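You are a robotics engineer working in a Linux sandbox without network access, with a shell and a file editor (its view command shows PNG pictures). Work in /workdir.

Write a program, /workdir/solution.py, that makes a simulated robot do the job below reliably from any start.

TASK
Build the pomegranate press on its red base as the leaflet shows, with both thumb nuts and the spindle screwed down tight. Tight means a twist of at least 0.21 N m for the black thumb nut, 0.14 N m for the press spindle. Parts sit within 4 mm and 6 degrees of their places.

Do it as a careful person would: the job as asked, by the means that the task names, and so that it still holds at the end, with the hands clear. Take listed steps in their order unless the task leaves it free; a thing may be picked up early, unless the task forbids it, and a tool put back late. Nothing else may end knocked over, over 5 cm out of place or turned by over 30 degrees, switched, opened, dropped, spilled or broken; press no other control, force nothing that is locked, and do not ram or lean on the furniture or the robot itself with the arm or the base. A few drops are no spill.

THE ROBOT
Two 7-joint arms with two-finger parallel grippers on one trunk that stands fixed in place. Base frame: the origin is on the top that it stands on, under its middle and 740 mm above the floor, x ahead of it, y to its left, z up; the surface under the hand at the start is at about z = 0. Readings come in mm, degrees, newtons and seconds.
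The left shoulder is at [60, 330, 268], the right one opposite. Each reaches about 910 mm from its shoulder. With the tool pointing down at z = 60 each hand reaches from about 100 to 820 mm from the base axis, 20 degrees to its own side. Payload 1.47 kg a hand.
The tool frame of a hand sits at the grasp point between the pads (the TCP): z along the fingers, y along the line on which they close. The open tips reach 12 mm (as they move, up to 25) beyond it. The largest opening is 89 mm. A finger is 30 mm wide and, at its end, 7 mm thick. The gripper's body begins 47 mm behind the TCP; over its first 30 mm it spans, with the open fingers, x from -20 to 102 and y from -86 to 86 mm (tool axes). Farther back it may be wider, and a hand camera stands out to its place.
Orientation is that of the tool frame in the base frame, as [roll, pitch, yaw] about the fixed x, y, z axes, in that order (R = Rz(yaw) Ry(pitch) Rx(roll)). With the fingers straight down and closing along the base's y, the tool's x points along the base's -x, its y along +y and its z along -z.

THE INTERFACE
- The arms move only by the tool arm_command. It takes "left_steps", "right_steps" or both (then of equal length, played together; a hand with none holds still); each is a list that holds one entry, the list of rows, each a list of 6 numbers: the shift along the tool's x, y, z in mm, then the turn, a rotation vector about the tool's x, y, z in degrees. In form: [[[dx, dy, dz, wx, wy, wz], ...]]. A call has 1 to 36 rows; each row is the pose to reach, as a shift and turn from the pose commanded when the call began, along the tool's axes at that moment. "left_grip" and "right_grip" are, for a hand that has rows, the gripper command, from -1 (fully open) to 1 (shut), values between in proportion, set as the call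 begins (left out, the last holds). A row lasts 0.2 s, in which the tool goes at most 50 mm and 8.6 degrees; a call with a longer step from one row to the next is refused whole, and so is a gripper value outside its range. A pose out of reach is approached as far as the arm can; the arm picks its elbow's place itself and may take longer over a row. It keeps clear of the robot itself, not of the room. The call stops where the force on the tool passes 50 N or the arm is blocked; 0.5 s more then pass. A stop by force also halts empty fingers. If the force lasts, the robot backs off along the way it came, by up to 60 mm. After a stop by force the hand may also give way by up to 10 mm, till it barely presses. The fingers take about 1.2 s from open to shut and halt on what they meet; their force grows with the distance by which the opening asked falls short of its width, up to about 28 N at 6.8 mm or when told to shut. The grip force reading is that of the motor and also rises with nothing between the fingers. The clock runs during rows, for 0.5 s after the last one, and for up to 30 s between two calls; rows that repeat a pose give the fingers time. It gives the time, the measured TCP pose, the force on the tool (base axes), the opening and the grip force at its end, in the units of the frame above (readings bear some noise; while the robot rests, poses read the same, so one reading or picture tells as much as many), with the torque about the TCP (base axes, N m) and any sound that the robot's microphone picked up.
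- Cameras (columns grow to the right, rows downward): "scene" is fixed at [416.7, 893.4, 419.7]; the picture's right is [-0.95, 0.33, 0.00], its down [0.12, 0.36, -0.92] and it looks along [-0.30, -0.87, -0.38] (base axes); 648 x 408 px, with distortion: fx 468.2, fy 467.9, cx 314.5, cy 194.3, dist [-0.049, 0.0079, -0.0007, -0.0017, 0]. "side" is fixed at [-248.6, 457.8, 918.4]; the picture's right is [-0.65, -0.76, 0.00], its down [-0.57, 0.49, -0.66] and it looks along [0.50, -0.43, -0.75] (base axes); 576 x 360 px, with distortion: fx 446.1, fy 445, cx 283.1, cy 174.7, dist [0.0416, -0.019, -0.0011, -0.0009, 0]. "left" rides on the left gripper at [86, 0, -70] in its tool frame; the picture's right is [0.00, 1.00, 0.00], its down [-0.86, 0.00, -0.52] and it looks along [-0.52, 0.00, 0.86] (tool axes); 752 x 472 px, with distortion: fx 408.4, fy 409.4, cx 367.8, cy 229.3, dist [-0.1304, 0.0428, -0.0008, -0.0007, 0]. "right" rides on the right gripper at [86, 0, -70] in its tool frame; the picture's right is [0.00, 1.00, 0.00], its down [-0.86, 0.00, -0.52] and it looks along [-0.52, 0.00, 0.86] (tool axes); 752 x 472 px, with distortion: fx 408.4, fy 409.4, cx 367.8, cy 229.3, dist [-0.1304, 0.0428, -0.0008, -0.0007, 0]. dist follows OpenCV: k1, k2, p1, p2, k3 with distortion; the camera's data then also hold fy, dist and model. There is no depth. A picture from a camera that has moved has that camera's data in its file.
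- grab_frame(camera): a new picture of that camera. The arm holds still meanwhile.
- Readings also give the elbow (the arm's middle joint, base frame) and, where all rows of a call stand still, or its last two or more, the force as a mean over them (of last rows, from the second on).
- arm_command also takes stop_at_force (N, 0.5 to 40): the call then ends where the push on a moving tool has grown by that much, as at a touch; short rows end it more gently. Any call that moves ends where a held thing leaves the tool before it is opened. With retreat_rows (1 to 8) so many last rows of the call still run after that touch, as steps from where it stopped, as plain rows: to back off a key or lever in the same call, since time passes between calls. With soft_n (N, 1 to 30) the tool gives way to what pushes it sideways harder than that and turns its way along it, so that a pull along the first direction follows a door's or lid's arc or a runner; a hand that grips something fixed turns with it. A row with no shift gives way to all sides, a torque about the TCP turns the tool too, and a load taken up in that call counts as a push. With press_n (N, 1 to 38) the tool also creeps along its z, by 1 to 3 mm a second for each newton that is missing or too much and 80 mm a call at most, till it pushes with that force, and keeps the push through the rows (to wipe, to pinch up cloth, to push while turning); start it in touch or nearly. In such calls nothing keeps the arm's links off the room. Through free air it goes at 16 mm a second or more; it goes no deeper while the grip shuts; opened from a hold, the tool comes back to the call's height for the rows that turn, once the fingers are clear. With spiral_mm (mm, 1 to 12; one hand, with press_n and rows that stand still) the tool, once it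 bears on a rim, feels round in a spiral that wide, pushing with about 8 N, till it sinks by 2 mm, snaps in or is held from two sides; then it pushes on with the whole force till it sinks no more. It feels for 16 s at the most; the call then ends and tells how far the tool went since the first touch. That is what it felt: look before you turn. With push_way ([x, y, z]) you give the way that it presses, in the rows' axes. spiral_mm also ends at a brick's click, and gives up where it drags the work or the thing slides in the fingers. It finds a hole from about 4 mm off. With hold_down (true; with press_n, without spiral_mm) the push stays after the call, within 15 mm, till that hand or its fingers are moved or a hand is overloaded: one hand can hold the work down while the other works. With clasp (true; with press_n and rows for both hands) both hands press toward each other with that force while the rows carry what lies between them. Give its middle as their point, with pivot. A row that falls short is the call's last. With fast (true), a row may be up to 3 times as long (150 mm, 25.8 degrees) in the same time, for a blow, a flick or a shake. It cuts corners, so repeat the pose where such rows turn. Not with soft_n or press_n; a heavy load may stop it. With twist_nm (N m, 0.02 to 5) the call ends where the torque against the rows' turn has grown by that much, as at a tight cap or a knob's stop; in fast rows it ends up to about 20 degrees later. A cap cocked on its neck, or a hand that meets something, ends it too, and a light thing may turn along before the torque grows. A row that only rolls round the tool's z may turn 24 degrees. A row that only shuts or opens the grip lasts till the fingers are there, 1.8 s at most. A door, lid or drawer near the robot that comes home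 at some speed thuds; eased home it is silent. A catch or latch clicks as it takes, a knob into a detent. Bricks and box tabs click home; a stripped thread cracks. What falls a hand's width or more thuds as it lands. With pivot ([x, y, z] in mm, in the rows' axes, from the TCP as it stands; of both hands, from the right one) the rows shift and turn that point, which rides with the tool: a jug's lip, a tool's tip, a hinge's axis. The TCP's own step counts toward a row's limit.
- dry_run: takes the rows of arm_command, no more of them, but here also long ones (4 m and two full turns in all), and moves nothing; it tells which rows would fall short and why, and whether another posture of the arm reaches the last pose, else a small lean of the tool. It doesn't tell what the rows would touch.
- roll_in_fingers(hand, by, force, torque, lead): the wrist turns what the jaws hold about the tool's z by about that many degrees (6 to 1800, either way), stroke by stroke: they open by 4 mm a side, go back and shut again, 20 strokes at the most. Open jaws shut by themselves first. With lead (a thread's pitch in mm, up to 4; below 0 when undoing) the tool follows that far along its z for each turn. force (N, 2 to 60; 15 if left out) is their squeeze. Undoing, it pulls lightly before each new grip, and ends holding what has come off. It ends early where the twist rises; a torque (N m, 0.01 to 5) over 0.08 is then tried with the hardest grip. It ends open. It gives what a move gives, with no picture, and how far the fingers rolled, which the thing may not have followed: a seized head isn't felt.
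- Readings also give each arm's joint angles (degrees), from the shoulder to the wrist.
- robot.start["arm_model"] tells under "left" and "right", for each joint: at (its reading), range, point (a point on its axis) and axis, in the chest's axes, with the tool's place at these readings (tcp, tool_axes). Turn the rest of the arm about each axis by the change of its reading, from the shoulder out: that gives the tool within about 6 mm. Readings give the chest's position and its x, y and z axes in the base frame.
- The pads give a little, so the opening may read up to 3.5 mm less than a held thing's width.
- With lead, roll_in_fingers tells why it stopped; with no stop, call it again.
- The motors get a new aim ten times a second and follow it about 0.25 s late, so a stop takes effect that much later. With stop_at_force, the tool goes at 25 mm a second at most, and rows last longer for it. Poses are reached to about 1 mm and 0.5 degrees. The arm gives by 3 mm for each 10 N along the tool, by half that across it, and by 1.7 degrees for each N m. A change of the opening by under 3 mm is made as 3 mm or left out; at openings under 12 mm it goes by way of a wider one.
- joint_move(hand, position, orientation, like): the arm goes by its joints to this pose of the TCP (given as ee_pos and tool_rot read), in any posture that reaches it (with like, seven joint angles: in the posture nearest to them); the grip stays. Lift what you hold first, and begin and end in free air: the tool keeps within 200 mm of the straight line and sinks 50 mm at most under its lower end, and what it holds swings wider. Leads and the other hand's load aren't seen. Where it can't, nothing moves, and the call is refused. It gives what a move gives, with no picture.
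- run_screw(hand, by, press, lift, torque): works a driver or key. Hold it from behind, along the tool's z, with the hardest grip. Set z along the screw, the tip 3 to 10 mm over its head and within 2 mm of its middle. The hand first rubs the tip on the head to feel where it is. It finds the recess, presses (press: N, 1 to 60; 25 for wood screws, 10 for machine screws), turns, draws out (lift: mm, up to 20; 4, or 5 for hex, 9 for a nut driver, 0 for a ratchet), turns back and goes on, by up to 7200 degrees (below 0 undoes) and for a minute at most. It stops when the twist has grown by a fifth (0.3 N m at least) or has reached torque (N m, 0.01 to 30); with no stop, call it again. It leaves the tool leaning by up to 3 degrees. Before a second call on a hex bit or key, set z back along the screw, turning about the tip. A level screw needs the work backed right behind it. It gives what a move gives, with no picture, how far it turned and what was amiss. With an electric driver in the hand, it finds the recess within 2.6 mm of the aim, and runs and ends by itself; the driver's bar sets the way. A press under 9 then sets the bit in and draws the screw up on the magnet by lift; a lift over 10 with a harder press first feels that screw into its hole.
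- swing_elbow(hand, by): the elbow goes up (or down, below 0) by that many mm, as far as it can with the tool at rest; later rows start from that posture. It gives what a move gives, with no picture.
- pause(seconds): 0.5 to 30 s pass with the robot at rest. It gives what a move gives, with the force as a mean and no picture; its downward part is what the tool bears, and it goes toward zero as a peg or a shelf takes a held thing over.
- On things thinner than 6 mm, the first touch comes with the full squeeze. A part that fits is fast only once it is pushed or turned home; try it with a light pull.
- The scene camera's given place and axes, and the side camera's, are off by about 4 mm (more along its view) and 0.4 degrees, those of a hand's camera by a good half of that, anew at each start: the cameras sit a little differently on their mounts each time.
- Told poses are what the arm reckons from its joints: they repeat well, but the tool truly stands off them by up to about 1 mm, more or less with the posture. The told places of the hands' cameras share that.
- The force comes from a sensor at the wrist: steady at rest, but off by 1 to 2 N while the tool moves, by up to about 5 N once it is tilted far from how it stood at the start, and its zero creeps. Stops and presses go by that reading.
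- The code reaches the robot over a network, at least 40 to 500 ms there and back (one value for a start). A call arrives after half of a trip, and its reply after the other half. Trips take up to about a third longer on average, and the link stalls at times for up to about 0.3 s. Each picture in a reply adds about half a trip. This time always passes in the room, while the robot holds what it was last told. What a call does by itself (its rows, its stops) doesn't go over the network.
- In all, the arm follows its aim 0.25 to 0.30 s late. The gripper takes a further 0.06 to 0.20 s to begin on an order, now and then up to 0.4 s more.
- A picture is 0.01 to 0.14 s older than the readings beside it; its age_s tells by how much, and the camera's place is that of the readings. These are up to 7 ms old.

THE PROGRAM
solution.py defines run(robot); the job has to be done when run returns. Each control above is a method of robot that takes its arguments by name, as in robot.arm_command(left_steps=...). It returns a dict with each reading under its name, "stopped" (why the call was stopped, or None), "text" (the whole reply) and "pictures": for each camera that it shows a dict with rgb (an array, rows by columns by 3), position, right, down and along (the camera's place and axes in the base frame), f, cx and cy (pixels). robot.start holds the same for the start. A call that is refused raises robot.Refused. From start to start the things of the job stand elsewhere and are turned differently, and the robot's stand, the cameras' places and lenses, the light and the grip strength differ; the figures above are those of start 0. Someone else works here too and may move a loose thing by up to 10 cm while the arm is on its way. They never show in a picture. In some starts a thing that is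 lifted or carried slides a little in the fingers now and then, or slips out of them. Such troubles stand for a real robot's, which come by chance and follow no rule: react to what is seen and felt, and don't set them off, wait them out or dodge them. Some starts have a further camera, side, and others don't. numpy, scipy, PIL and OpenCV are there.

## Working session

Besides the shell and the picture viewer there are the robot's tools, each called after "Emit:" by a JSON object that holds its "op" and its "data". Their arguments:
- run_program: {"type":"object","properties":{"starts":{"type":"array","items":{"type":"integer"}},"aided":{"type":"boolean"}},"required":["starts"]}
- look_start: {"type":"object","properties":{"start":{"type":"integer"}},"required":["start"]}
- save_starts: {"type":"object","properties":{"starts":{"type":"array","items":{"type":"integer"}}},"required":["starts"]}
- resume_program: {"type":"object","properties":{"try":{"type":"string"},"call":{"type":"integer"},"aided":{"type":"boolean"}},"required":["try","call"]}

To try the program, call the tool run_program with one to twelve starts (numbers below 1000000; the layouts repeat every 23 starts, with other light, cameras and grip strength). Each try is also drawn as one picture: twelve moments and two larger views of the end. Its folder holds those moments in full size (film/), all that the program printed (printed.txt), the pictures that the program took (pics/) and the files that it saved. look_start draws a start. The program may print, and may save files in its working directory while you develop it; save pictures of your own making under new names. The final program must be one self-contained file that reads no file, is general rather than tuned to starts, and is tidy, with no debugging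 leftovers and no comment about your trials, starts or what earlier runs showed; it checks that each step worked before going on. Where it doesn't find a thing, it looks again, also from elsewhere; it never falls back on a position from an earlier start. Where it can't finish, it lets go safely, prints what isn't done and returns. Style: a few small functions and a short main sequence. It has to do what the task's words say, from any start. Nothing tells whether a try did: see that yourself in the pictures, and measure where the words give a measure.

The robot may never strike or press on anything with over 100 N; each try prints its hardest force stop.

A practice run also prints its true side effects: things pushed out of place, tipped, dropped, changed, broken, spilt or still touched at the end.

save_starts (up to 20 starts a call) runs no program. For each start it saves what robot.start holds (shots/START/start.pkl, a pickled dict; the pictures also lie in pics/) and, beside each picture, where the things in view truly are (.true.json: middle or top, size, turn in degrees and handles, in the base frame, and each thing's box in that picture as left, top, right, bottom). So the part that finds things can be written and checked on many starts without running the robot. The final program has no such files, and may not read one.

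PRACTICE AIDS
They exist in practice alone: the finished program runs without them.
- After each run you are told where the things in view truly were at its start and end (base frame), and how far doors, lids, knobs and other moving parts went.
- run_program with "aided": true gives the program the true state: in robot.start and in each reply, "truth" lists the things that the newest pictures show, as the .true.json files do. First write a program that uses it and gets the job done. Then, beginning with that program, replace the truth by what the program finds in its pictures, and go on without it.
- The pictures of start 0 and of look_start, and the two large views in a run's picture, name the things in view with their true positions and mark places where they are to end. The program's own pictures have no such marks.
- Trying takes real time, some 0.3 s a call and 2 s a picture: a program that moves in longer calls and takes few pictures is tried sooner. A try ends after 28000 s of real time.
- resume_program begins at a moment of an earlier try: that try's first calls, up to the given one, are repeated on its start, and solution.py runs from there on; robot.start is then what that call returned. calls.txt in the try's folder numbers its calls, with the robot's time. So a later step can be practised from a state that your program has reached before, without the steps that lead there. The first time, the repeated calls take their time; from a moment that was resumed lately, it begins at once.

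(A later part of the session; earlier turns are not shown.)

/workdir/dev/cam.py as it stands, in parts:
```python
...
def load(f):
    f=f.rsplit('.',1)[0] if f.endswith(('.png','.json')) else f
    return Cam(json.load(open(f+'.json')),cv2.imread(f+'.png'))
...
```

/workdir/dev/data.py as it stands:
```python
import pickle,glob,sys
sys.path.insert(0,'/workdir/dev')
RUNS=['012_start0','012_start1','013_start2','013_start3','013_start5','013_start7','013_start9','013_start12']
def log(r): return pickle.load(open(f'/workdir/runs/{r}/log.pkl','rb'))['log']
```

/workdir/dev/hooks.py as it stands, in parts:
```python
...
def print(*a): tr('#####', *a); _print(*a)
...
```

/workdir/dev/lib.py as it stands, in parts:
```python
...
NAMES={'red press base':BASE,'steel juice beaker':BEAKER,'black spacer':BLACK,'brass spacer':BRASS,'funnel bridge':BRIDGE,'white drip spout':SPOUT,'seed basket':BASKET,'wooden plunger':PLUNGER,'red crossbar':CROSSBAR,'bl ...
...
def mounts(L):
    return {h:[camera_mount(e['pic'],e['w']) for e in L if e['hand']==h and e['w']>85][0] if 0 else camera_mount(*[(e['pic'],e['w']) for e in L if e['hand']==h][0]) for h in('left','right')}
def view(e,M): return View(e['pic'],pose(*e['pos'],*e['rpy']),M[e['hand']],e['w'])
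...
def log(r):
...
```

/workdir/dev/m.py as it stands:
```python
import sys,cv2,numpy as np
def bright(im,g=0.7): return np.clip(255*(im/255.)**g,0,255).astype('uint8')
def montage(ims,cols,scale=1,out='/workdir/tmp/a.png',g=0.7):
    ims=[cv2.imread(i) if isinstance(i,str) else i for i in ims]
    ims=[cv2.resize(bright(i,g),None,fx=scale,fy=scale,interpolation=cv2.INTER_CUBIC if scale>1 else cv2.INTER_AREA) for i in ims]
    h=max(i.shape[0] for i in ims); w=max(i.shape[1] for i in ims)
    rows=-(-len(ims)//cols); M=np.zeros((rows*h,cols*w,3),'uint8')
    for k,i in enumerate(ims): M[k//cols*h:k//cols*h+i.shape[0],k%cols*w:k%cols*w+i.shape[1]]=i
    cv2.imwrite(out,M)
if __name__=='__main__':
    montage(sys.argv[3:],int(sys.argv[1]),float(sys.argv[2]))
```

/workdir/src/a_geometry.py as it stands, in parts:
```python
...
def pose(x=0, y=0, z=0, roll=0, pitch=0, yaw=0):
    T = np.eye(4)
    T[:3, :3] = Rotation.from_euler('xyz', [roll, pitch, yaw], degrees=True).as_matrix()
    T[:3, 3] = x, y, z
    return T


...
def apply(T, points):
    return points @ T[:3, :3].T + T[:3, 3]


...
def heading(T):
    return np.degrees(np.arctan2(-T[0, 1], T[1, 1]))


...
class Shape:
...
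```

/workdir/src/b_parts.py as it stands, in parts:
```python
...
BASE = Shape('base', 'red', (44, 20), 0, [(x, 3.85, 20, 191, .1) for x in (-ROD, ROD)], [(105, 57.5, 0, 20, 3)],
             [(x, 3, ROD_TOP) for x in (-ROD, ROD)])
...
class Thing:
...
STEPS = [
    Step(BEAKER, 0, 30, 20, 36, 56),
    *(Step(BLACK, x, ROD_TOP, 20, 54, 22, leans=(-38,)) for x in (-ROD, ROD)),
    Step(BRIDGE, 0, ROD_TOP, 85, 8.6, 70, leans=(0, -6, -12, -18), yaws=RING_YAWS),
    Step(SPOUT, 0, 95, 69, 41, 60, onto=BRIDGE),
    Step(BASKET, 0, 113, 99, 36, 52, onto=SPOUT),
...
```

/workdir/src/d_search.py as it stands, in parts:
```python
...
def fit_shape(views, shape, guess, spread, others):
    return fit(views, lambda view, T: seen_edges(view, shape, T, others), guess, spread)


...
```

```bash
cd /workdir && T=runs/015_start0/trace.txt; sed -n 269,691p $T | grep -v "  look\|jump \|take<run t\|align<insert t\|lift<run t\|swing<\|release<run\|grip<" | sed 's/M \[[^]]*\]//; s/the force on the tool.*/FORCE/; s/moved.*true/true/' | awk '!/<align/ || (++n%10)<3' | cut -c1-170
```

```text
==  drip spout right grasp yaw -30 lean 0 goal yaw 100
    fit check_press<inspect base q=0.84 [236.9  92.   -0.9] yaw -88.9 tilt 0.1 true-> [-0.8  0.9  2.4] tilt 0 yaw -89.0
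    fit take<run drip spout q=0.86 [ 300.7 -228.8   11.9] yaw -180.0 tilt 0.0 true-> [ 0.3 -0.2  0.1] tilt 0 yaw 173.0
    fit take<run drip spout q=0.85 [ 300.6 -228.9   11.7] yaw -180.0 tilt 0.0 true-> [ 0.4 -0.1  0.3] tilt 0 yaw 173.0
    fit take<run drip spout q=0.81 [ 300.6 -228.9   11.6] yaw -180.0 tilt 0.0 true-> [ 0.4 -0.1  0.4] tilt 0 yaw 173.0
    fit measure<lift drip spout q=0.86 [ 300.  -227.7  229. ] yaw -179.9 tilt 0.2 true-> [-0.1 -0.2  1. ] tilt 0 yaw 173.0
    fit measure<align drip spout q=0.69 [237.   92.  231.1] yaw 11.1 tilt 1.2 true-> [-0.6 -0.2 -1.1] tilt 0 yaw 4.0
    fit check_press<align base q=0.71 [237.5  91.9  -0.5] yaw -89.0 tilt 0.2 true-> [-1.1  1.   2. ] tilt 0 yaw -89.0
    fit align<insert funnel bridge q=0.84 [236.   92.   84.8] yaw 90.9 tilt 0.2 true-> [-0.   0.   0.2] tilt 0 yaw -89.0
    fit align<insert funnel bridge q=0.87 [236.4  91.9  83.9] yaw 91.0 tilt 0.3 true-> [-0.3  0.1  1.1] tilt 0 yaw -89.0
    fit align<insert funnel bridge q=0.89 [236.4  91.9  83.8] yaw 90.9 tilt 0.4 true-> [-0.4  0.1  1.2] tilt 0 yaw -89.0
    fit align<insert funnel bridge q=0.87 [236.5  91.9  83.9] yaw 90.9 tilt 0.4 true-> [-0.4  0.1  1.1] tilt 0 yaw -89.0
    fit check_press<align base q=0.82 [238.5  92.1  -1. ] yaw -89.0 tilt 0.4 true-> [-2.   0.5  2.5] tilt 0 yaw -89.0
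    fit align<insert funnel bridge q=0.89 [236.4  92.   84.1] yaw 90.9 tilt 0.4 true-> [-0.4 -0.   0.9] tilt 0 yaw -89.0
  lower<enter t=464.0 r [234.7  92.  139.9] -18.9 w 60.0 F [0.4, -0.3, -0.8]  [63, 4, 5, 128, -1, 48, -93] 
    lower enter<insert to 88 level 87.6 True
  lower<seat t=465.9 r [234.7  91.6 120.6] -18.9 w 60.0 F [0.3, -0.6, -0.1]  [63, 6, 5, 129, -1, 45, -92] stopped in row 1 (right hand): FORCE
    lower seat<insert to 65.0 level 68.3 False
    fit check_press<inspect base q=0.82 [237.   92.2  -1.2] yaw -89.2 tilt 0.2 true-> [-0.7  0.6  2.7] tilt 0 yaw -89.0
    fit check<run drip spout q=0.94 [235.6  91.7  68.8] yaw 11.1 tilt 0.1 true-> [-0.5  0.3  0.2] tilt 0 yaw 4.0
##### drip spout: in place
==  seed basket right grasp yaw 60 lean 0 goal yaw 180
    fit take<run seed basket q=0.82 [124.9  38.1  -0.2] yaw 180.0 tilt 0.0 true-> [ 0.1 -0.1  0.2] tilt 0 yaw -168.0
    fit take<run seed basket q=0.81 [124.8  38.1  -0.3] yaw 180.0 tilt 0.0 true-> [ 0.2 -0.1  0.3] tilt 0 yaw -168.0
    fit take<run seed basket q=0.82 [125.   38.1  -0.6] yaw -180.0 tilt 0.0 true-> [-0.1 -0.1  0.6] tilt 0 yaw -168.0
    fit measure<lift seed basket q=0.87 [124.6  37.7 230. ] yaw -179.9 tilt 0.1 true-> [-0.6  0.3 -0. ] tilt 0 yaw -168.0
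    fit measure<align seed basket q=0.93 [234.9  91.8 230.1] yaw 90.8 tilt 0.1 true-> [0.1 0.2 0.9] tilt 0 yaw 103.0
    fit check_press<align base q=0.71 [235.7  92.6  -0.5] yaw -89.0 tilt 0.0 true-> [0.2 0.3 2. ] tilt 0 yaw -89.0
    fit align<insert drip spout q=0.93 [235.   91.9  69.4] yaw 11.3 tilt 0.2 true-> [-0.1  0.1 -0.4] tilt 0 yaw 4.0
    fit align<insert drip spout q=0.89 [235.   92.   69.1] yaw 11.4 tilt 0.3 true-> [-0.1  0.1 -0.1] tilt 0 yaw 4.0
    fit align<insert drip spout q=0.87 [235.   91.8  68.9] yaw 11.2 tilt 0.4 true-> [-0.1  0.3  0.1] tilt 0 yaw 4.0
    fit align<insert drip spout q=0.90 [235.   91.6  69. ] yaw 11.3 tilt 0.4 true-> [-0.1  0.5 -0. ] tilt 0 yaw 4.0
    fit check_press<align base q=0.79 [234.4  92.3  -0.8] yaw -89.0 tilt 0.2 true-> [1.2 0.8 2.3] tilt 0 yaw -89.0
    fit align<insert drip spout q=0.88 [234.9  91.8  68.8] yaw 11.3 tilt 0.4 true-> [-0.1  0.3  0.2] tilt 0 yaw 4.0
  lower<enter t=533.1 r [234.9  91.3 154.2] 150.9 w 52.0 F [0.5, -0.6, -1.2]  [59, 3, 9, 127, 0, 51, 97] 
    lower enter<insert to 106 level 105.8 True
  lower<seat t=534.5 r [235.3  92.2 146.9] 150.8 w 52.0 F [0.5, -0.7, 0.2]  [59, 4, 9, 127, 0, 50, 97] stopped in row 1 (right hand): FORCE
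    lower seat<insert to 95.0 level 98.5 False
    fit check_press<inspect base q=0.80 [236.7  92.1  -0.9] yaw -89.0 tilt 0.1 true-> [-0.8  0.9  2.4] tilt 0 yaw -89.0
    fit check<run seed basket q=0.67 [233.7  92.2  96.7] yaw 90.8 tilt 3.4 true-> [-1.2  0.   2.4] tilt 0 yaw 103.0
##### seed basket: in place
==  plunger left grasp yaw -70 lean 15 goal yaw 150
    fit check_press<inspect base q=0.83 [236.8  92.3  -0.9] yaw -88.9 tilt 0.0 true-> [-0.8  0.7  2.4] tilt 0 yaw -89.0
    fit take<run plunger q=0.79 [117.8 176.1  -0.3] yaw 180.0 tilt 0.0 true-> [ 0.2 -0.1  0.3] tilt 0 yaw -153.0
    fit take<run plunger q=0.75 [117.9 176.2  -0.1] yaw 180.0 tilt 0.0 true-> [ 0.1 -0.2  0.1] tilt 0 yaw -153.0
    fit take<run plunger q=0.67 [117.7 176.3  -0.3] yaw 180.0 tilt 0.0 true-> [ 0.3 -0.3  0.3] tilt 0 yaw -153.0
    fit measure<lift plunger q=0.72 [116.1 176.9 230.5] yaw -180.0 tilt 0.4 true-> [-0.1  0.2  0.5] tilt 0 yaw -153.0
    fit measure<align plunger q=0.61 [234.5  91.4 229.5] yaw 61.1 tilt 0.6 true-> [-1.3 -0.4  0.5] tilt 0 yaw 89.0
    fit check_press<align base q=0.81 [236.7  92.6  -0.3] yaw -89.0 tilt 0.1 true-> [-0.8  0.5  1.8] tilt 0 yaw -89.0
    fit align<insert seed basket q=0.85 [234.7  92.4  99.5] yaw 90.8 tilt 0.1 true-> [-0.7 -0.4 -0.5] tilt 0 yaw 103.0
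    fit align<insert seed basket q=0.84 [234.6  92.5  99.4] yaw 90.7 tilt 0.1 true-> [-0.6 -0.4 -0.4] tilt 0 yaw 103.0
    fit align<insert seed basket q=0.85 [234.5  92.6  99.1] yaw 90.8 tilt 0.1 true-> [-0.4 -0.6 -0.1] tilt 0 yaw 103.0
    fit align<insert seed basket q=0.85 [234.8  92.6  99.3] yaw 90.8 tilt 0.1 true-> [-0.8 -0.6 -0.3] tilt 0 yaw 103.0
    fit check_press<align base q=0.74 [236.5  92.7  -0.4] yaw -89.0 tilt 0.1 true-> [-0.6  0.5  1.9] tilt 0 yaw -89.0
    fit align<insert seed basket q=0.84 [234.4  92.4  99. ] yaw 90.8 tilt 0.1 true-> [-0.4 -0.4  0. ] tilt 0 yaw 103.0
  lower<enter t=613.3 l [230.6  92.5 189.8] -9.1 w 24.8 F [-0.5, 0.0, 0.1]  [94, -48, -29, 160, -40, 63, -99] 
    lower enter<insert to 142 level 142.5 True
  lower<seat t=614.9 l [230.6  92.9 178.2] -9.1 w 24.8 F [-0.5, 0.4, 1.3]  [93, -47, -30, 161, -40, 61, -98] stopped in row 1 (left hand): FORCE
    lower seat<insert to 127.0 level 130.9 False
    fit check_press<inspect base q=0.83 [237.1  92.7  -0.9] yaw -89.0 tilt 0.1 true-> [-1.   0.4  2.4] tilt 0 yaw -89.0
    fit check<run plunger q=0.89 [234.8  91.7 132. ] yaw 60.9 tilt 0.8 true-> [-0.5  0.2 -1. ] tilt 0 yaw 88.0
##### plunger: in place
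==  brass spacer right grasp yaw -70 lean 0 goal yaw 280
    fit check_press<inspect base q=0.82 [237.1  92.4  -0.8] yaw -88.9 tilt 0.1 true-> [-0.9  0.6  2.3] tilt 0 yaw -89.0
    fit take<run brass spacer q=0.95 [ 389.4 -326.3    8.8] yaw 180.0 tilt 0.0 true-> [0.6 0.3 0.2] tilt 0 yaw 173.0
    fit take<run brass spacer q=0.95 [ 389.4 -326.4    8.7] yaw 180.0 tilt 0.0 true-> [0.6 0.4 0.3] tilt 0 yaw 173.0
    fit take<run brass spacer q=0.94 [ 389.4 -326.3    8.7] yaw 180.0 tilt 0.0 true-> [0.6 0.3 0.3] tilt 0 yaw 173.0
    fit measure<lift brass spacer q=0.95 [ 388.7 -325.1  229.9] yaw 179.8 tilt 0.5 true-> [0.1 0.4 0.1] tilt 0 yaw 177.0
    fit measure<align brass spacer q=0.87 [234.8 168.9 228.2] yaw -168.7 tilt 0.3 true-> [-1.   0.1 -0.2] tilt 0 yaw -172.0
    fit check_press<align base q=0.90 [236.1  92.6  -1.1] yaw -89.0 tilt 0.1 true-> [-0.2  0.2  2.6] tilt 0 yaw -89.0
    fit check_press<align base q=0.89 [235.7  91.   -1.6] yaw -89.0 tilt 0.5 true-> [-0.4  1.6  3.1] tilt 0 yaw -89.0
  lower<enter t=691.7 r [235.6 170.7 267.6] 121.3 w 14.8 F [0.3, 0.0, -0.9]  [33, 14, 42, 97, -10, 73, 136] 
    lower enter<insert to 187 level 186.7 True
  lower<seat t=696.5 r [235.7 170.5 174.7] 121.3 w 14.8 F [0.2, -0.3, 0.3]  [35, 18, 40, 107, -14, 60, 139] stopped in row 3 (right hand): FORCE
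    lower seat<insert to 90.0 level 93.8 False
    fit check_press<inspect base q=0.77 [236.7  91.7  -1.3] yaw -89.2 tilt 0.2 true-> [-1.   1.   2.8] tilt 0 yaw -89.0
    fit check<run brass spacer q=0.88 [236.  169.5  93.5] yaw -168.7 tilt 0.1 true-> [-0.9  0.5  0.5] tilt 0 yaw -172.0
##### brass spacer: in place
==  brass spacer right grasp yaw -10 lean 0 goal yaw 220
    fit take<run brass spacer q=0.91 [ 382.7 -379.     8.7] yaw 180.0 tilt 0.0 true-> [ 0.3 -0.   0.3] tilt 0 yaw 173.0
    fit take<run brass spacer q=0.94 [ 382.8 -378.9    8.7] yaw 180.0 tilt 0.0 true-> [ 0.2 -0.1  0.3] tilt 0 yaw 173.0
    fit take<run brass spacer q=0.93 [ 382.8 -379.1    8.7] yaw 180.0 tilt 0.0 true-> [0.2 0.1 0.3] tilt 0 yaw 173.0
    fit measure<lift brass spacer q=0.89 [ 383.1 -380.1  230.1] yaw 179.6 tilt 0.5 true-> [-0.4 -0.  -0.1] tilt 0 yaw 173.0
    fit measure<align brass spacer q=0.83 [236.6  13.9 231.5] yaw 131.0 tilt 0.9 true-> [-0.2  0.4 -0.5] tilt 1 yaw 125.0
    fit check_press<align base q=0.61 [235.1  95.2  -2.8] yaw -89.5 tilt 0.1 true-> [ 0.8 -2.4  4.3] tilt 0 yaw -89.0
    fit check_press<align base q=0.83 [234.8  97.8  -6.5] yaw -89.8 tilt 0.1 true-> [ 1.3 -4.8  8. ] tilt 0 yaw -89.0
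  lower<enter t=767.2 r [234.4  20.9 275. ] 120.0 w 16.0 F [1.1, -0.5, 0.0]  [0, -30, 52, 125, 24, 76, 102] stopped in row 1 (right hand): FORCE
    lower enter<insert to 187 level 194.6 False
  insert<run t=768.4 r [233.9  19.7 284.2] 120.0 w 16.0 F [1.3, -0.3, -1.2]  [0, -31, 52, 124, 24, 77, 102] 
    fit measure<align brass spacer q=0.82 [233.9  19.8 203.7] yaw 130.0 tilt 0.2 true-> [-0.   0.3  0.3] tilt 0 yaw 124.0
    fit check_press<align base q=0.81 [234.8  98.5  -6.5] yaw -89.8 tilt 0.1 true-> [ 1.3 -5.4  8. ] tilt 0 yaw -89.0
  lower<enter t=781.9 r [234.3  20.3 274.7] 120.0 w 16.0 F [1.1, -0.4, 0.5]  [0, -31, 52, 125, 24, 75, 102] stopped in row 1 (right hand): FORCE
    lower enter<insert to 187 level 194.3 False
  enter<insert t=793.1 r [233.7  22.8 260.8] 119.5 w 15.6 F [0.7, -1.5, 0.3]  [0, -29, 54, 126, 24, 74, 103] stopped in row 2 (right hand): it sank and bears again, or is
  lower<seat t=794.3 r [233.9  22.6 260.3] 119.5 w 15.6 F [1.6, -1.9, 0.1]  [0, -29, 54, 126, 24, 74, 104] stopped in row 1 (right hand): FORCE
    lower seat<insert to 90.0 level 179.9 False
  seat<insert t=795.3 r [234.   22.8 262.7] 119.5 w 15.6 F [1.0, -1.0, -1.0]  [0, -29, 54, 126, 24, 74, 104] 
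    fit measure<seat brass spacer q=0.85 [238.1  14.2 184.3] yaw 129.4 tilt 8.9 true-> [-0.5  0.4  0.1] tilt 9 yaw 131.0
  seat<insert t=798.4 r [235.4  18.  257.9] 120.2 w 14.8 F [0.5, -2.6, 1.6]  [4, -31, 46, 132, 32, 71, 96] 
  lower<seat t=799.6 r [235.6  17.2 255.7] 120.1 w 14.8 F [1.9, -2.1, -2.1]  [4, -31, 46, 132, 32, 70, 96] stopped in row 1 (right hand): FORCE
    lower seat<insert to 90.0 level 176.7 False
  seat<insert t=800.6 r [235.7  17.7 259.8] 120.1 w 14.8 F [1.3, -1.1, -0.1]  [4, -31, 46, 132, 32, 71, 96] 
    fit measure<seat brass spacer q=0.88 [237.7  14.1 180.1] yaw 130.1 tilt 5.8 true-> [0.5 0.6 0.1] tilt 6 yaw 142.0
  seat<insert t=804.0 r [236.8  16.5 254.9] 120.0 w 14.8 F [2.4, -1.5, 0.6]  [6, -31, 44, 134, 36, 70, 92] stopped in row 1 (right hand): FORCE
  lower<seat t=805.1 r [236.7  16.5 254.9] 120.0 w 14.8 F [2.4, -2.1, 0.3]  [5, -31, 44, 134, 35, 70, 93] stopped in row 1 (right hand): FORCE
    lower seat<insert to 90.0 level 176.2 False
  seat<insert t=806.0 r [236.5  16.8 255. ] 120.3 w 14.8 F [3.7, -3.2, -2.7]  [5, -30, 44, 134, 35, 70, 93] 
    fit measure<seat brass spacer q=0.87 [237.9  14.3 177. ] yaw 130.2 tilt 6.2 true-> [0.3 0.1 0.3] tilt 6 yaw 143.0
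  seat<insert t=809.1 r [238.2  14.  252.3] 120.0 w 14.8 F [1.7, -5.4, 2.2]  [7, -31, 40, 136, 40, 69, 88] 
  insert<run t=811.0 r [237.   15.3 280. ] 120.2 w 14.8 F [1.6, 0.0, -0.5]  [7, -32, 38, 133, 39, 73, 89] 
    fit check_press<align base q=0.77 [235.3  96.6  -4.3] yaw -89.6 tilt 0.2 true-> [ 0.9 -3.5  5.8] tilt 0 yaw -89.0
    fit measure<align brass spacer q=0.90 [234.8  18.6 199.3] yaw 130.2 tilt 0.1 true-> [ 0.2 -0.5  0.7] tilt 0 yaw 143.0
    fit check_press<align base q=0.79 [235.1  95.8  -3.1] yaw -89.4 tilt 0.1 true-> [ 1.1 -2.7  4.6] tilt 0 yaw -89.0
  lower<enter t=828.2 r [240.9   8.7 265.2] 120.8 w 14.8 F [1.4, -0.1, -0.2]  [8, -31, 34, 137, 44, 71, 83] 
    lower enter<insert to 187 level 187.7 True
  lower<seat t=833.1 r [241.3   8.6 171.5] 120.8 w 14.8 F [1.3, -0.4, 1.1]  [9, -23, 41, 147, 49, 54, 77] stopped in row 3 (right hand): FORCE
    lower seat<insert to 90.0 level 94.0 False
    fit check_press<inspect base q=0.83 [237.2  91.8  -0.9] yaw -89.0 tilt 0.1 true-> [-1.1  1.1  2.4] tilt 0 yaw -89.0
    fit check<run brass spacer q=0.76 [237.9  14.7  93.9] yaw 130.7 tilt 0.1 true-> [-0.8  0.3  0.1] tilt 0 yaw 143.0
##### brass spacer: in place
==  crossbar left grasp yaw 0 lean 0 goal yaw 180
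    fit check_press<inspect base q=0.55 [239.5  91.3  -3.6] yaw -88.7 tilt 0.2 true-> [-3.1  1.6  5.1] tilt 0 yaw -89.0
    fit take<run crossbar q=0.88 [272.7 298.2  12.7] yaw -158.7 tilt 0.0 true-> [ 0.3 -0.2  1.3] tilt 0 yaw 21.0
    fit take<run crossbar q=0.83 [272.6 298.3  13.1] yaw -158.6 tilt 0.0 true-> [ 0.4 -0.3  0.9] tilt 0 yaw 21.0
    fit take<run crossbar q=0.85 [272.7 298.4  13. ] yaw -158.6 tilt 0.0 true-> [ 0.3 -0.4  1. ] tilt 0 yaw 21.0
    fit measure<lift crossbar q=0.84 [273.  298.4 230.3] yaw -158.5 tilt 0.2 true-> [ 1.  -0.4  0.7] tilt 0 yaw 21.0
    fit check_press<align base q=0.96 [236.3  91.3  -1.6] yaw -89.0 tilt 0.2 true-> [-0.   1.7  3.1] tilt 0 yaw -89.0
    fit measure<align crossbar q=0.86 [236.2  93.8 200.2] yaw 91.0 tilt 2.3 true-> [-0.1 -0.5  0.8] tilt 2 yaw -89.0
    fit check_press<align base q=0.94 [236.1  92.8  -1.4] yaw -89.0 tilt 0.2 true-> [0.2 0.2 2.9] tilt 0 yaw -89.0
  lower<enter t=911.7 l [235.7  94.4 211. ] 91.1 w 28.0 F [-1.0, 0.0, -2.3]  [51, -35, 2, 151, 2, 63, -37] 
    lower enter<insert to 187 level 186.8 True
    fit measure<enter crossbar q=0.87 [236.   93.9 187. ] yaw 91.0 tilt 0.5 true-> [ 0. -1.  1.] tilt 1 yaw -89.0
  lower<seat t=915.7 l [235.8  93.9 195.3] 91.1 w 28.0 F [-1.0, 0.0, -1.9]  [51, -34, 2, 153, 2, 61, -37] stopped in row 1 (left hand): FORCE
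    lower seat<insert to 168.0 level 171.1 False
    fit check_press<inspect base q=0.75 [239.4  92.8  -1.2] yaw -88.6 tilt 0.4 true-> [-2.8  0.2  2.7] tilt 0 yaw -89.0
    fit check<run crossbar q=0.81 [236.7  92.4 170.8] yaw 91.0 tilt 0.5 true-> [-0.6 -0.4  1.2] tilt 0 yaw -89.0
##### crossbar: in place
```

```bash
cd /workdir && cat > dev/t_base.py <<'E'
from lib import *
r='015_start0'; L=log(r); M=mounts(L); SH={s.name:s for s in NAMES.values()}
A=pose(236,93,0,yaw=-89); built=[]; k=0
TIP=Shape('tip','grey',(1,1),0,[(0,3.85,170,191,.1)],[],[(0,3,194)])
last=None
for i,e in enumerate(L[:140]):
    if e['tag'].startswith('inspect<check'):
        f=e['fits'][1]; st=STEPS[k]; k+=1; built.append(Thing(SH[f[0]],pose(*f[1][:2,3],st.seat,yaw=heading(f[1]))))
    if not (e['tag'].startswith('inspect') or e['tag'].endswith('align')): continue
    key=(e['tag'],k,round(e['pos'][2]/15))
    if key==last: continue
    last=key; v=view(e,M); held=[Thing(SH[e['fits'][0][0]],e['fits'][0][1])] if e['tag'].endswith('align') else []
    out=[]
    tips=np.array([(-78,0,194),(78,0,194)])
    def res(T,q): return f"{(apply(T,tips)-apply(A,tips))[:,:2].ravel().round(1)} q{q:.2f}"
    out.append(res(*fit_shape([v],BASE,A,(2,2,.02,.002,.002,.7),built+held)))
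    out.append(res(*fit_shape([v],BASE,A,(2,2,.02,.03,.03,.7),built+held)))
    o=[]
    for x in(-78,78):
        T,q=fit_shape([v],TIP,A@pose(x),(2,2,.02,.002,.002,.002),built+held); o.append(f"{(T-A@pose(x))[:2,3].round(1)} q{q:.1f}")
    print(i,e['hand'][0],e['tag'][-6:],STEPS[min(k,12)].shape.name[:6],round(e['pos'][2]),' | '.join(out+o).replace('  ',' ').replace('[ ','['))
E
python3 dev/t_base.py
```

```text
7 r ct<run juice  300 [0.7 -0.5 0.8 -0.5] q0.84 | [0.7 -0.5 0.8 -0.5] q0.83 | [0.6 -0.6] q0.7 | [0.6 -0.4] q0.6
12 r <align juice  275 [1. -1.  1.2 -1. ] q0.83 | [1. -1.  1.2 -1. ] q0.83 | [1. -1.] q0.6 | [1.2 -0.9] q0.6
13 r <align juice  86 [-0.2 -1.6 2.2 -1.5] q0.63 | [-0.2 -1.6 2.2 -1.5] q0.63 | [0. 0.] q0.0 | [0. 0.] q0.0
17 r <check black  300 [0.3 -1.  0.6 -1. ] q0.83 | [0.3 -1.  0.6 -1. ] q0.82 | [0.2 -1.1] q0.7 | [0.2 -0.6] q0.6
22 r <align black  296 [0. 0.1 0. 0.1] q0.67 | [0. 0.1 0. 0.1] q0.68 | [-0.1 0.1] q0.5 | [0. 0.] q0.0
23 r <align black  268 [0.2 -0.  0.1 -0. ] q0.68 | [0.2 -0.  0.1 -0. ] q0.69 | [0.2 -0. ] q0.6 | [0. 0.] q0.0
27 r <check black  300 [0.4 -0.9 0.6 -0.9] q0.82 | [0.4 -0.9 0.5 -0.9] q0.82 | [0.3 -1. ] q0.7 | [0.2 -0.6] q0.6
32 r <align black  296 [-0.7 -0.1 -1.1 -0.1] q0.72 | [-0.7 -0.1 -1.1 -0.1] q0.71 | [-0.1 -1.1] q0.4 | [-1. -0.1] q0.7
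33 r <align black  270 [-0.1 -0.4 -0.4 -0.4] q0.69 | [-0.1 -0.4 -0.4 -0.4] q0.69 | [-0.5 0.1] q0.5 | [-0.4 -0.3] q0.6
38 r <check funnel 300 [0.9 -1.  1. -1. ] q0.84 | [0.9 -1.  1. -1. ] q0.84 | [0.8 -1.1] q0.7 | [0.7 -0.7] q0.6
39 l ct<run funnel 300 [0.5 -0.7 0.7 -0.7] q0.82 | [0.5 -0.7 0.7 -0.7] q0.82 | [0.4 -0.8] q0.7 | [0.5 -0.5] q0.6
44 l <align funnel 255 [-0.1 -0.  0.1 -0. ] q0.83 | [-0.1 -0.  0.1 -0. ] q0.83 | [0. 0.] q0.0 | [0.1 0. ] q0.8
45 l <align funnel 220 [-0.3 0.2 0.  0.2] q0.84 | [-0.3 0.2 0.  0.2] q0.84 | [0. 0.] q0.0 | [0. 0.] q0.0
50 l <check drip s 300 [0.8 -0.5 0.8 -0.5] q0.84 | [0.7 -0.5 0.8 -0.5] q0.84 | [0.7 -0.5] q0.7 | [0.8 -0.5] q0.7
51 r ct<run drip s 300 [0.5 -1.  0.9 -1. ] q0.84 | [0.5 -1.  0.9 -1. ] q0.84 | [0.4 -1. ] q0.7 | [0.6 -0.8] q0.6
56 r <align drip s 282 [0.7 -1.1 0.9 -1.1] q0.75 | [0.7 -1.1 0.9 -1.1] q0.75 | [0.7 -1. ] q0.7 | [0.5 -0.7] q0.6
57 r <align drip s 155 [2.1 -0.3 2.2 -0.3] q0.74 | [2.1 -0.3 2.2 -0.3] q0.76 | [0.7 -1.1] q0.5 | [0. 0.] q0.0
61 r <check seed b 300 [0.6 -0.8 0.8 -0.8] q0.82 | [0.6 -0.8 0.8 -0.8] q0.83 | [0.5 -0.9] q0.7 | [0.7 -0.6] q0.5
66 r <align seed b 278 [-0.2 -0.3 -0.1 -0.3] q0.69 | [-0.2 -0.3 -0.1 -0.3] q0.70 | [0. -0.7] q0.6 | [-0. -0.2] q0.7
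67 r <align seed b 171 [-1.6 -0.8 -0.8 -0.8] q0.72 | [-1.5 -0.8 -0.8 -0.8] q0.72 | [0. 0.] q0.0 | [0.3 -0.2] q0.6
71 r <check plunge 300 [0.7 -1.  1. -1. ] q0.83 | [0.7 -1.  1. -1. ] q0.83 | [0.5 -1. ] q0.7 | [0.5 -0.6] q0.5
72 l ct<run plunge 300 [0.6 -0.8 0.9 -0.8] q0.83 | [0.6 -0.8 0.9 -0.8] q0.84 | [0.4 -0.9] q0.6 | [0.6 -0.5] q0.6
77 l <align plunge 277 [0.9 -0.5 0.8 -0.5] q0.82 | [0.9 -0.5 0.8 -0.5] q0.82 | [0.9 -0.6] q0.6 | [0.7 -0.4] q0.6
78 l <align plunge 206 [0.9 -0.6 0.9 -0.6] q0.77 | [0.9 -0.6 0.9 -0.6] q0.77 | [0.9 -0.6] q0.6 | [0.6 -0.4] q0.5
82 l <check brass  300 [1. -0.4 0.9 -0.4] q0.84 | [0.9 -0.4 0.9 -0.4] q0.84 | [0.7 -0.7] q0.6 | [0.7 -0.2] q0.7
83 r ct<run brass  300 [0.6 -0.8 1. -0.8] q0.84 | [0.6 -0.8 1. -0.7] q0.84 | [0.5 -0.8] q0.7 | [0.6 -0.5] q0.6
88 r <align brass  309 [0.4 -0.6 0.3 -0.6] q0.91 | [0.4 -0.6 0.4 -0.6] q0.91 | [0.5 -0.5] q0.7 | [0. 0.] q0.0
89 r <align brass  284 [0.4 -0.7 0.2 -0.7] q0.91 | [0.4 -0.7 0.3 -0.7] q0.90 | [0.4 -0.6] q0.6 | [0. 0.] q0.0
93 r <check brass  300 [1. -1.2 1.2 -1.2] q0.83 | [1. -1.2 1.2 -1.2] q0.81 | [0.7 -1.1] q0.8 | [0.6 -0.8] q0.6
98 r <align brass  312 [-0.2 0.3 -0.3 0.3] q0.84 | [-0.2 0.2 -0.2 0.2] q0.84 | [0.1 0.2] q0.7 | [-0. -0.1] q0.8
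99 r <align brass  282 [-0.3 4.2 -2.5 4.2] q0.70 | [-0.3 4.2 -2.5 4.2] q0.70 | [0. 0.] q0.0 | [-0. -0.2] q0.6
111 r <align brass  277 [-0.3 0.1 -0.2 0.1] q0.82 | [-0.3 0.1 -0.2 0.1] q0.81 | [0.6 -3.3] q0.5 | [-0.3 0.2] q0.7
112 r <align brass  279 [-0.3 0.2 -0.1 0.2] q0.79 | [-0.3 0.2 -0.1 0.2] q0.79 | [0.7 -3.5] q0.6 | [-0.1 0.2] q0.7
115 r <check crossb 300 [0.8 -1.1 1.3 -1.1] q0.80 | [0.8 -1.1 1.2 -1.1] q0.81 | [0.7 -1.1] q0.8 | [0.6 -0.9] q0.6
116 l ct<run crossb 300 [0.7 -0.7 1.1 -0.7] q0.83 | [0.7 -0.7 1. -0.7] q0.83 | [0.6 -0.7] q0.7 | [0.7 -0.5] q0.5
121 l <align crossb 255 [0.3 0. 0.3 0. ] q0.96 | [0.3 0. 0.3 0. ] q0.96 | [0. 0.] q0.0 | [0. 0.] q0.0
122 l <align crossb 224 [0.1 -1.1 0.1 -1.1] q0.95 | [0.1 -1.  0.1 -1. ] q0.95 | [0. 0.] q0.0 | [0. 0.] q0.0
127 l <check thumb  300 [1. -0.5 1.2 -0.5] q0.88 | [1. -0.5 1.2 -0.5] q0.88 | [0.7 -0.6] q0.7 | [0.8 -0.3] q0.7
128 r ct<run thumb  300 [0.9 -0.7 1.3 -0.7] q0.90 | [0.9 -0.7 1.2 -0.7] q0.91 | [0.6 -0.8] q0.8 | [0.8 -0.5] q0.7
133 r <align thumb  260 [2.1 -1.  2.7 -1. ] q0.72 | [2. -0.9 2.7 -0.9] q0.73 | [0.9 -0.8] q0.6 | [0. 0.] q0.0
134 r <align thumb  233 [2.3 -1.  2.3 -1. ] q0.60 | [2.3 -1.  2.3 -1. ] q0.60 | [0. 0.] q0.0 | [0. 0.] q0.0
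135 r <align thumb  232 [2.3 -1.2 2.3 -1.2] q0.61 | [2.3 -1.2 2.4 -1.2] q0.61 | [0. 0.] q0.0 | [0. 0.] q0.0
138 r <align thumb  234 [3.3 -1.4 0.7 -1.4] q0.64 | [3.3 -1.3 0.7 -1.4] q0.63 | [0. 0.] q0.0 | [0. 0.] q0.0
139 r <align thumb  229 [2.4 -1.4 2.4 -1.4] q0.57 | [2.4 -1.4 2.4 -1.4] q0.57 | [0. 0.] q0.0 | [0. 0.] q0.0
```

```bash
cd /workdir && grep -ho "stopped in row.*" runs/015_start0/trace.txt | sed 's/row [0-9]*//; s/right\|left//' | sort | uniq -c; grep -ho "stopped in row.*" runs/01[0-3]*/printed.txt | sed 's/row [0-9]*//; s/right\|left//' | sort | uniq -c | sort -rn | head; grep -h -i "reach" runs/00[4-9]*/printed.txt | cut -c1-400 | head -8; python3 -c "
import pickle; s=pickle.load(open('shots/0/start.pkl','rb')); print(s['arm_model']['left']['range'])"; grep -h "^ plan" runs/013*/printed.txt runs/012*/printed.txt| awk 'NR%13>=11||NR%13==0' | tr '\n' ';'
```

```text
      1 stopped in  ( hand): it sank and bears again, or is held from two sides; the commanded pose is now the measured one
     22 stopped in  ( hand): the force on the tool changed by as much as was asked; the commanded pose now lies on the row's line, as far along as t
      7 stopped in  ( hand): the force on the tool changed by as much as was asked; the commanded pose now lies on the row's line, as far along as th
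     61 stopped in  ( hand): the force on the 
     54 stopped in  ( hand): the force on the t
     13 stopped in  ( hand): the force on the tool changed by as m
     10 stopped in  ( hand): the torque grew b
      8 stopped in  ( hand): the torque grew 
      5 stopped in  ( hand): the force on the tool changed by as mu
      5 stopped in  ( hand)
      4 stopped in  ( hand): the arm was blocked (forearm on something outside); the commanded pose is now the measured one']
      2 stopped in  ( hand): the torque grew by the amount asked; t
      2 stopped in  ( hand): the held thing left the tool; the commanded pose is now the measured one']
left [329.9 199.9 329.3] [-180.0, 0.1, 67.5] [166.1, -104.0, -20.0, 118.4, -56.3, 156.4, -175.3] None ["left hand out of reach, approached as far as the arm can: row 4 (row 4: the arm would meet the robot's body; short by 0.0 mm and 7.0 degrees)"] 88.8
{'stopped': None, 'text': "left hand would fall short: row 3 (row 3: the arm would meet the robot's body; short by 0.0 mm and 67.0 degrees; another posture of the arm reaches the last pose)", 'left hand would fall short': "row 3 (row 3: the arm would meet the robot's body; short by 0.0 mm and 67.0 degrees; another posture of the arm reaches the last pose)", 'truth': [{'name': 'red press base', 'ce
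{'stopped': None, 'text': 'every row is in reach', 'every row is in reach': '', 'truth': [{'name': 'red press base', 'centre': [256.0, 90.0, 97.0], 'size': [210.0, 115.0, 194.0], 'yaw': -101.0, 'tilt': 0, 'foot_top_z': [0.0, 194.0]}, {'name': 'steel juice beaker', 'centre': [99.0, -224.0, 26.0], 'size': [56.0, 56.0, 52.0], 'yaw': -173.0, 'tilt': 0, 'foot_top_z': [0.0, 52.0]}, {'name': 'black space
  dry every row is in reach
  dry every row is in reach
  dry every row is in reach
  dry every row is in reach
  cmd 36.0 [256.3, 90.5, 299.3] [179.9, -0.2, 2.1] [-60.1, -53.4, 62.1, 115.1, -134.5, -94.7, 175.5] None ['left hand out of reach, approached as far as the arm can: row 9 (row 9: joint 6, 7 at its end (1 is at the shoulder); short by 1.0 mm and 8.0 degrees)', "left joints allow a turn about the tool's z of: [360.0, 0.0]"]
[[-175.0, 175.0], [-116.0, 118.0], [-175.0, 175.0], [-3.0, 181.0], [-175.0, 175.0], [-95.0, 178.0], [-175.0, 175.0]]
 plan left 0 18.2 5.4; plan left 0 20.0 7.9; plan right 0 20.0 19.9; plan left 0 18.7 7.2; plan left 0 19.3 5.1; plan right 0 15.6 19.8; plan right 0 12.5 5.1; plan right 0 12.2 5.3; plan right 0 20.0 19.1; plan right 0 13.4 4.8; plan right 0 13.4 4.8; plan right 0 13.4 4.8; plan right 0 20.0 7.4; plan left -15 17.1 11.1; plan left -15 20.0 2.6; plan right -38 20.0 11.8; plan right -38 20.0 11.8; plan left -12 20.0 10.1; plan left 0 18.5 5.8; plan right 0 17.9 19.2; plan right -30 20.0 9.6; plan left 0 20.0 5.5; plan right 0 20.0 19.3; plan right -30 20.0 9.6; plan left 0 20.0 5.8; plan left 0 20.0 5.8; plan right 0 20.0 19.3;
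```

```bash
cd /workdir && grep -h "fast?" runs/01[1-3]*/printed.txt | sort | uniq -c; grep -h "== stroke" runs/01[2-3]*/printed.txt | cut -c1-150; grep -h -B3 -A3 "left the tool" runs/01[0-3]*/printed.txt | cut -c1-260 | head -30; grep -h -B2 -A1 "fast?" runs/012_start1/printed.txt | cut -c1-200
```

```text
     13  fast? False
      5  fast? True
 == stroke 10 twist [0.13, 0.18, 0.2, 0.22, 0.26, 0.28, 0.27, 0.52]
 == stroke 10 twist [0.05, 0.06, 0.08, 0.08, 0.09, 0.09, 0.09, 0.1, 0.07, 0.09, 0.08, 0.1, 0.08, 0.03, 0.07, 0.08, 0.09, 0.09, 0.08, 0.09, 0.11, 0.12,
 == stroke 10 twist [0.14, 0.17, 0.18, 0.2, 0.25, 0.24, 0.4]
 == stroke 11 twist [0.06, 0.1, 0.11, 0.1, 0.03, 0.14, 0.16, 0.15, 0.12, 0.12, 0.2, 0.18, 0.25, 0.35, 0.19, 0.42]
 == stroke 10 twist [0.1, 0.07, 0.14, 0.06, 0.16, 0.22, 0.19, 0.21, 0.18, 0.07, 0.08, 0.23, 0.31, 0.33, 0.34, 0.43]
 == stroke 10 twist [0.13, 0.16, 0.18, 0.2, 0.23, 0.22, 0.49]
 == stroke 10 twist [0.16, 0.17, 0.19, 0.23, 0.27, 0.23, 0.25, 0.47]
 == stroke 10 twist [0.06, 0.08, 0.04, 0.07, 0.09, 0.09, 0.08, 0.06, 0.07, 0.09, 0.06, 0.06, 0.09, 0.07, 0.08, 0.1, 0.08, 0.11, 0.1, 0.12, 0.12, 0.14,
 == stroke 10 twist [0.15, 0.14, 0.2, 0.22, 0.25, 0.23, 0.73]
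 == stroke 11 twist [0.07, 0.06, 0.03, 0.01, 0.05, 0.07, 0.05, 0.06, 0.03, 0.03, 0.06, 0.07, 0.07, 0.03, 0.04, 0.03, 0.05, 0.07, 0.05, 0.05, 0.03, 0.0
 == stroke 10 twist [0.11, 0.14, 0.15, 0.2, 0.2, 0.28, 0.32, 0.35, 0.32, 0.29, 0.22, 0.14, 0.27, 0.38, 0.4, 0.43]
 == stroke 10 twist [0.13, 0.14, 0.2, 0.18, 0.24, 0.22, 0.8]
  move t=725.2 l [390.7  72.5  45.2] 24.0 w 53.5 F [0.2, -0.4, 1.5] M [0.05, -0.06, -0.02] [38, 10, 0, 139, 0, 31, -118] ["stopped in row 1 (left hand): the force on the t
  grip t=727.0 l [391.3  71.6  47.4] 24.0 w 0.0 F [0.2, -0.3, 5.2] M [-0.07, -0.01, -0.01] [38, 10, 0, 139, 0, 31, -118] 
  !! in hand closed [  5.7  -1.6 -17.7] tilt 0 yaw -168.0 w 0.0 [397.0, 70.0, 9.0] [0.0, 18.0]
  move t=728.2 l [390.4  73.7  64.2] 24.0 w 0.0 F [-0.9, 0.0, -0.8] M [0.02, -0.15, -0.02] [38, 7, 0, 139, 0, 34, -118] ['stopped in row 3 (left hand): the held thing left the tool; the commanded pose is now the measured one']
  !! in hand lifted [  6.6  -3.7 -34.5] tilt 0 yaw -168.0 w 0.0 [397.0, 70.0, 9.0] [0.0, 18.0]
  !! lost left joints allow a turn about the tool's z of: [60.0, -300.0]
chest position: [0.0, 0.0, 268.1]
chest axes: [[1.0, 0.0, 0.0], [0.0, 1.0, 0.0], [0.0, 0.0, 1.0]]
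stops so far: 1, the hardest at 65 N
stopped in row 3 (left hand): the held thing left the tool; the commanded pose is now the measured one
  grip t=734.3 l [390.5  73.4  64.7] 24.0 w 88.8 F [-0.9, 0.2, -0.7] M [-0.01, -0.16, -0.02] [38, 7, 0, 139, 0, 34, -118] 
  move t=736.4 l [389.7  74.3 299.5] 24.0 w 88.8 F [-0.4, -0.3, -1.0] M [0.05, -0.09, -0.02] [37, -12, 1, 118, 0, 74, -118] 
  jump t=740.5 l [450.7  73.7 299.6] -179.8 w 88.8 F [-0.4, 0.3, -0.7] M [-0.03, -0.13, -0.04] [36, -16, 3, 129, -20, 49, 50] 
--
  move t=787.3 l [402.4  69.4  41.6] 3.9 w 54.0 F [-0.4, -0.4, -0.5] M [0.07, -0.09, -0.03] [34, 12, 3, 137, -2, 30, -138] ["stopped in row 1 (left hand): the force on the t
  grip t=788.9 l [402.3  69.7  42.6] 4.0 w 0.0 F [-0.6, -0.7, 2.5] M [0.05, -0.12, -0.02] [34, 12, 3, 137, -1, 31, -138] 
  !! in hand closed [  0.7   1.3 -12.9] tilt 0 yaw -173.0 w 0.0 [403.0, 71.0, 9.0] [0.0, 18.0]
  move t=790.2 l [401.7  69.8  63. ] 4.0 w 0.0 F [-0.2, 0.0, -0.8] M [0.01, -0.06, -0.03] [34, 9, 4, 137, -1, 34, -138] ['stopped in row 3 (left hand): the held thing left the tool; the commanded pose is now the measured one']
  !! in hand lifted [  0.3   1.2 -33.3] tilt 0 yaw -173.0 w 0.0 [402.0, 71.0, 9.0] [0.0, 18.0]
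  !! lost left joints allow a turn about the tool's z of: [40.0, -320.0]
chest position: [0.0, 0.0, 268.1]
chest axes: [[1.0, 0.0, 0.0], [0.0, 1.0, 0.0], [0.0, 0.0, 1.0]]
stops so far: 1, the hardest at 65 N
stopped in row 3 (left hand): the held thing left the tool; the commanded pose is now the measured one
  grip t=796.0 l [401.6  69.8  62.9] 4.0 w 88.3 F [-0.2, 0.1, -0.5] M [-0.02, -0.06, -0.02] [34, 9, 4, 137, -1, 34, -138] 
  move t=798.1 l [401.7  69.8 299.9] 4.1 w 88.3 F [-0.5, 0.0, -0.8] M [0.0, -0.11, -0.02] [33, -10, 4, 115, 1, 74, -139] 
  jump t=802.6 l [461.6  69.8 300.2] 179.8 w 88.3 F [-0.4, -0.1, -0.4] M [0.03, -0.12, -0.02] [40, -14, -1, 127, -21, 49, 50] 
```

```bash
cd /workdir && grep -h -B3 -A1 "fast?" runs/01[1-3]*/printed.txt | grep -v "^--\|bottom at" | sed 's/M \[[^]]*\] \[[^]]*\]//' | cut -c1-130 | head -70
```

```text
  start t=472.1 l [305.9 225.3 222.1] 63.9 w 29.1 F [-1.0, 2.3, 5.5]  
  move t=473.3 l [305.9 225.3 222.1] 63.9 w 29.1 F [1.4, 0.8, 0.5]  ["stopped in row 1 (left hand): the force on the t
 fast? True
  move t=474.4 l [305.9 225.3 222.1] 63.9 w 29.1 F [0.4, 0.5, 0.5]  
  start t=643.8 l [288.8  70.7 222.3] 43.8 w 29.1 F [-0.8, 1.1, 3.0]  
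  move t=644.8 l [288.8  70.8 222.3] 43.9 w 29.1 F [0.3, -0.2, -1.8]  
 fast? False
  move t=645.9 l [288.8  70.8 222.3] 44.0 w 29.1 F [-1.3, 1.4, 2.1]  
  start t=845.3 r [297.5 147.7 243.4] 153.9 w 16.0 F [-1.7, -1.0, 4.0]  
  move t=846.4 r [297.5 147.6 243.7] 154.1 w 16.0 F [-1.1, 0.0, -0.9]  
 fast? False
  move t=847.5 r [297.5 147.7 243.5] 154.2 w 16.0 F [-1.6, -1.2, 2.5]  
  start t=475.4 l [236.1 181.2 224.4] 55.7 w 29.9 F [-0.3, 1.2, 3.5]  
  move t=476.5 l [236.8 181.5 225.4] 55.9 w 29.9 F [0.6, 0.7, -0.1]  
 fast? False
  move t=477.7 l [237.2 181.  224.5] 56.0 w 29.9 F [0.3, 0.1, 2.0]  
  start t=681.5 l [253.6  26.9 222. ] 35.7 w 29.9 F [-0.1, 5.7, 5.5]  
  move t=683.0 l [253.6  27.  222. ] 35.6 w 29.9 F [0.5, 1.6, 0.3]  ["stopped in row 1 (left hand): the force on the t
 fast? True
  move t=684.1 l [253.5  27.  222. ] 36.1 w 29.9 F [1.1, 3.8, 0.6]  
  start t=877.0 r [245.9 103.2 247.8] 155.9 w 15.8 F [1.5, 0.9, 2.5]  
  move t=878.4 r [245.9 103.3 247.8] 155.8 w 15.8 F [-0.1, 0.6, 0.0]  ["stopped in row 1 (right hand): the force on the 
 fast? True
  move t=879.6 r [245.9 103.3 247.8] 155.9 w 15.8 F [0.0, 0.6, -0.3]  
  start t=386.6 r [322.1 247.3 222. ] 158.8 w 29.1 F [-1.5, 1.7, 4.3]  
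  move t=387.4 r [322.1 247.3 222. ] 158.7 w 29.1 F [-1.2, 2.3, 1.0]  
 fast? False
  move t=388.2 r [322.1 247.3 222. ] 158.7 w 29.1 F [-1.5, 1.7, 3.4]  
  start t=535.2 r [293.3  93.9 222.6] 148.6 w 29.1 F [0.4, -0.6, 3.3]  
  move t=536.4 r [293.3  93.9 222.6] 148.6 w 29.1 F [0.5, -0.3, 0.6]  ["stopped in row 1 (right hand): the force on the 
 fast? True
  move t=537.2 r [293.3  93.9 222.6] 149.2 w 29.1 F [0.2, -1.1, 0.8]  
  start t=700.5 r [308.1 169.9 244. ] 148.7 w 16.0 F [0.1, -1.0, 3.3]  
  move t=701.3 r [308.  169.8 244.2] 148.9 w 16.0 F [0.8, 0.1, -2.3]  
 fast? False
  move t=702.2 r [308.  169.8 244.2] 149.0 w 16.0 F [0.3, -1.3, 1.6]  
  start t=546.4 l [315.8 171.9 271. ] 55.0 w 54.0 F [-0.2, 0.8, 1.1]  
  move t=547.4 l [316.2 170.7 272.9] 55.2 w 54.0 F [0.3, -0.4, -0.2]  
 fast? False
  move t=548.4 l [315.9 171.6 271.1] 55.2 w 54.0 F [0.0, -0.3, 0.2]  
  start t=946.8 l [249.3  31.4 403.3] 34.9 w 88.3 F [0.4, -0.4, 0.0]  
  move t=947.9 l [248.9  31.6 406.9] 35.0 w 88.3 F [0.1, -0.3, 0.0]  
 fast? False
  move t=948.9 l [249.3  31.4 403.9] 35.0 w 88.3 F [0.2, -0.4, 0.0]  
  start t=1283.7 r [244.5 113.6 251.9] 154.9 w 15.9 F [1.8, 0.1, 3.7]  
  move t=1284.8 r [244.2 113.1 252.1] 155.1 w 15.9 F [1.5, 1.8, -0.4]  
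 fast? False
  move t=1285.8 r [244.5 113.5 251.9] 155.2 w 15.9 F [1.0, 0.3, 2.6]  
  start t=431.6 l [272.8 163.7 241.9] 48.6 w 30.0 F [1.1, 2.6, 3.1]  
  move t=432.5 l [273.  165.2 243.2] 48.7 w 30.0 F [1.2, 3.9, 1.2]  
 fast? False
  move t=433.4 l [273.4 164.1 242.3] 48.6 w 30.0 F [1.0, 2.0, 3.7]  
  start t=812.1 l [240.9  12.2 208.2] 28.8 w 88.3 F [-0.5, -0.2, -0.8]  
  move t=812.9 l [240.6  12.8 211. ] 29.0 w 88.3 F [-0.6, -0.1, -0.9]  
 fast? False
  move t=813.8 l [240.8  12.6 207.8] 29.0 w 88.3 F [-0.4, -0.1, -0.2]  
  start t=1016.6 r [256.3  91.  210.4] 158.8 w 16.1 F [0.3, 0.3, 4.7]  
  move t=1017.4 r [256.2  90.1 210.7] 159.1 w 16.1 F [-0.2, 1.3, 0.5]  
 fast? False
  move t=1018.3 r [256.4  90.3 210.6] 159.2 w 16.1 F [-0.3, 0.6, 3.6]  
  start t=376.0 l [238.  194.6 222. ] 51.6 w 29.9 F [-4.3, 1.3, 3.7]  
  move t=377.2 l [237.9 194.6 222. ] 51.8 w 29.9 F [-0.6, 0.5, 0.0]  ["stopped in row 1 (left hand): the force on the t
 fast? True
  move t=378.0 l [237.9 194.6 222. ] 51.8 w 29.9 F [-0.1, 0.3, -0.1]  
  start t=615.8 l [370.2  12.3 214.2] 31.8 w 88.9 F [0.0, 0.2, -0.4]  
  move t=616.6 l [370.4  12.  216.6] 32.0 w 88.9 F [0.1, 0.0, -0.5]  
 fast? False
  move t=617.4 l [370.5  11.8 214.3] 32.0 w 88.9 F [0.0, 0.2, -0.4]  
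  start t=917.3 r [240.7 117.3 243.2] 161.8 w 16.1 F [-0.4, 3.1, 3.0]  
  move t=918.1 r [240.7 117.4 243.2] 161.9 w 16.1 F [0.1, 2.3, -0.9]  
```

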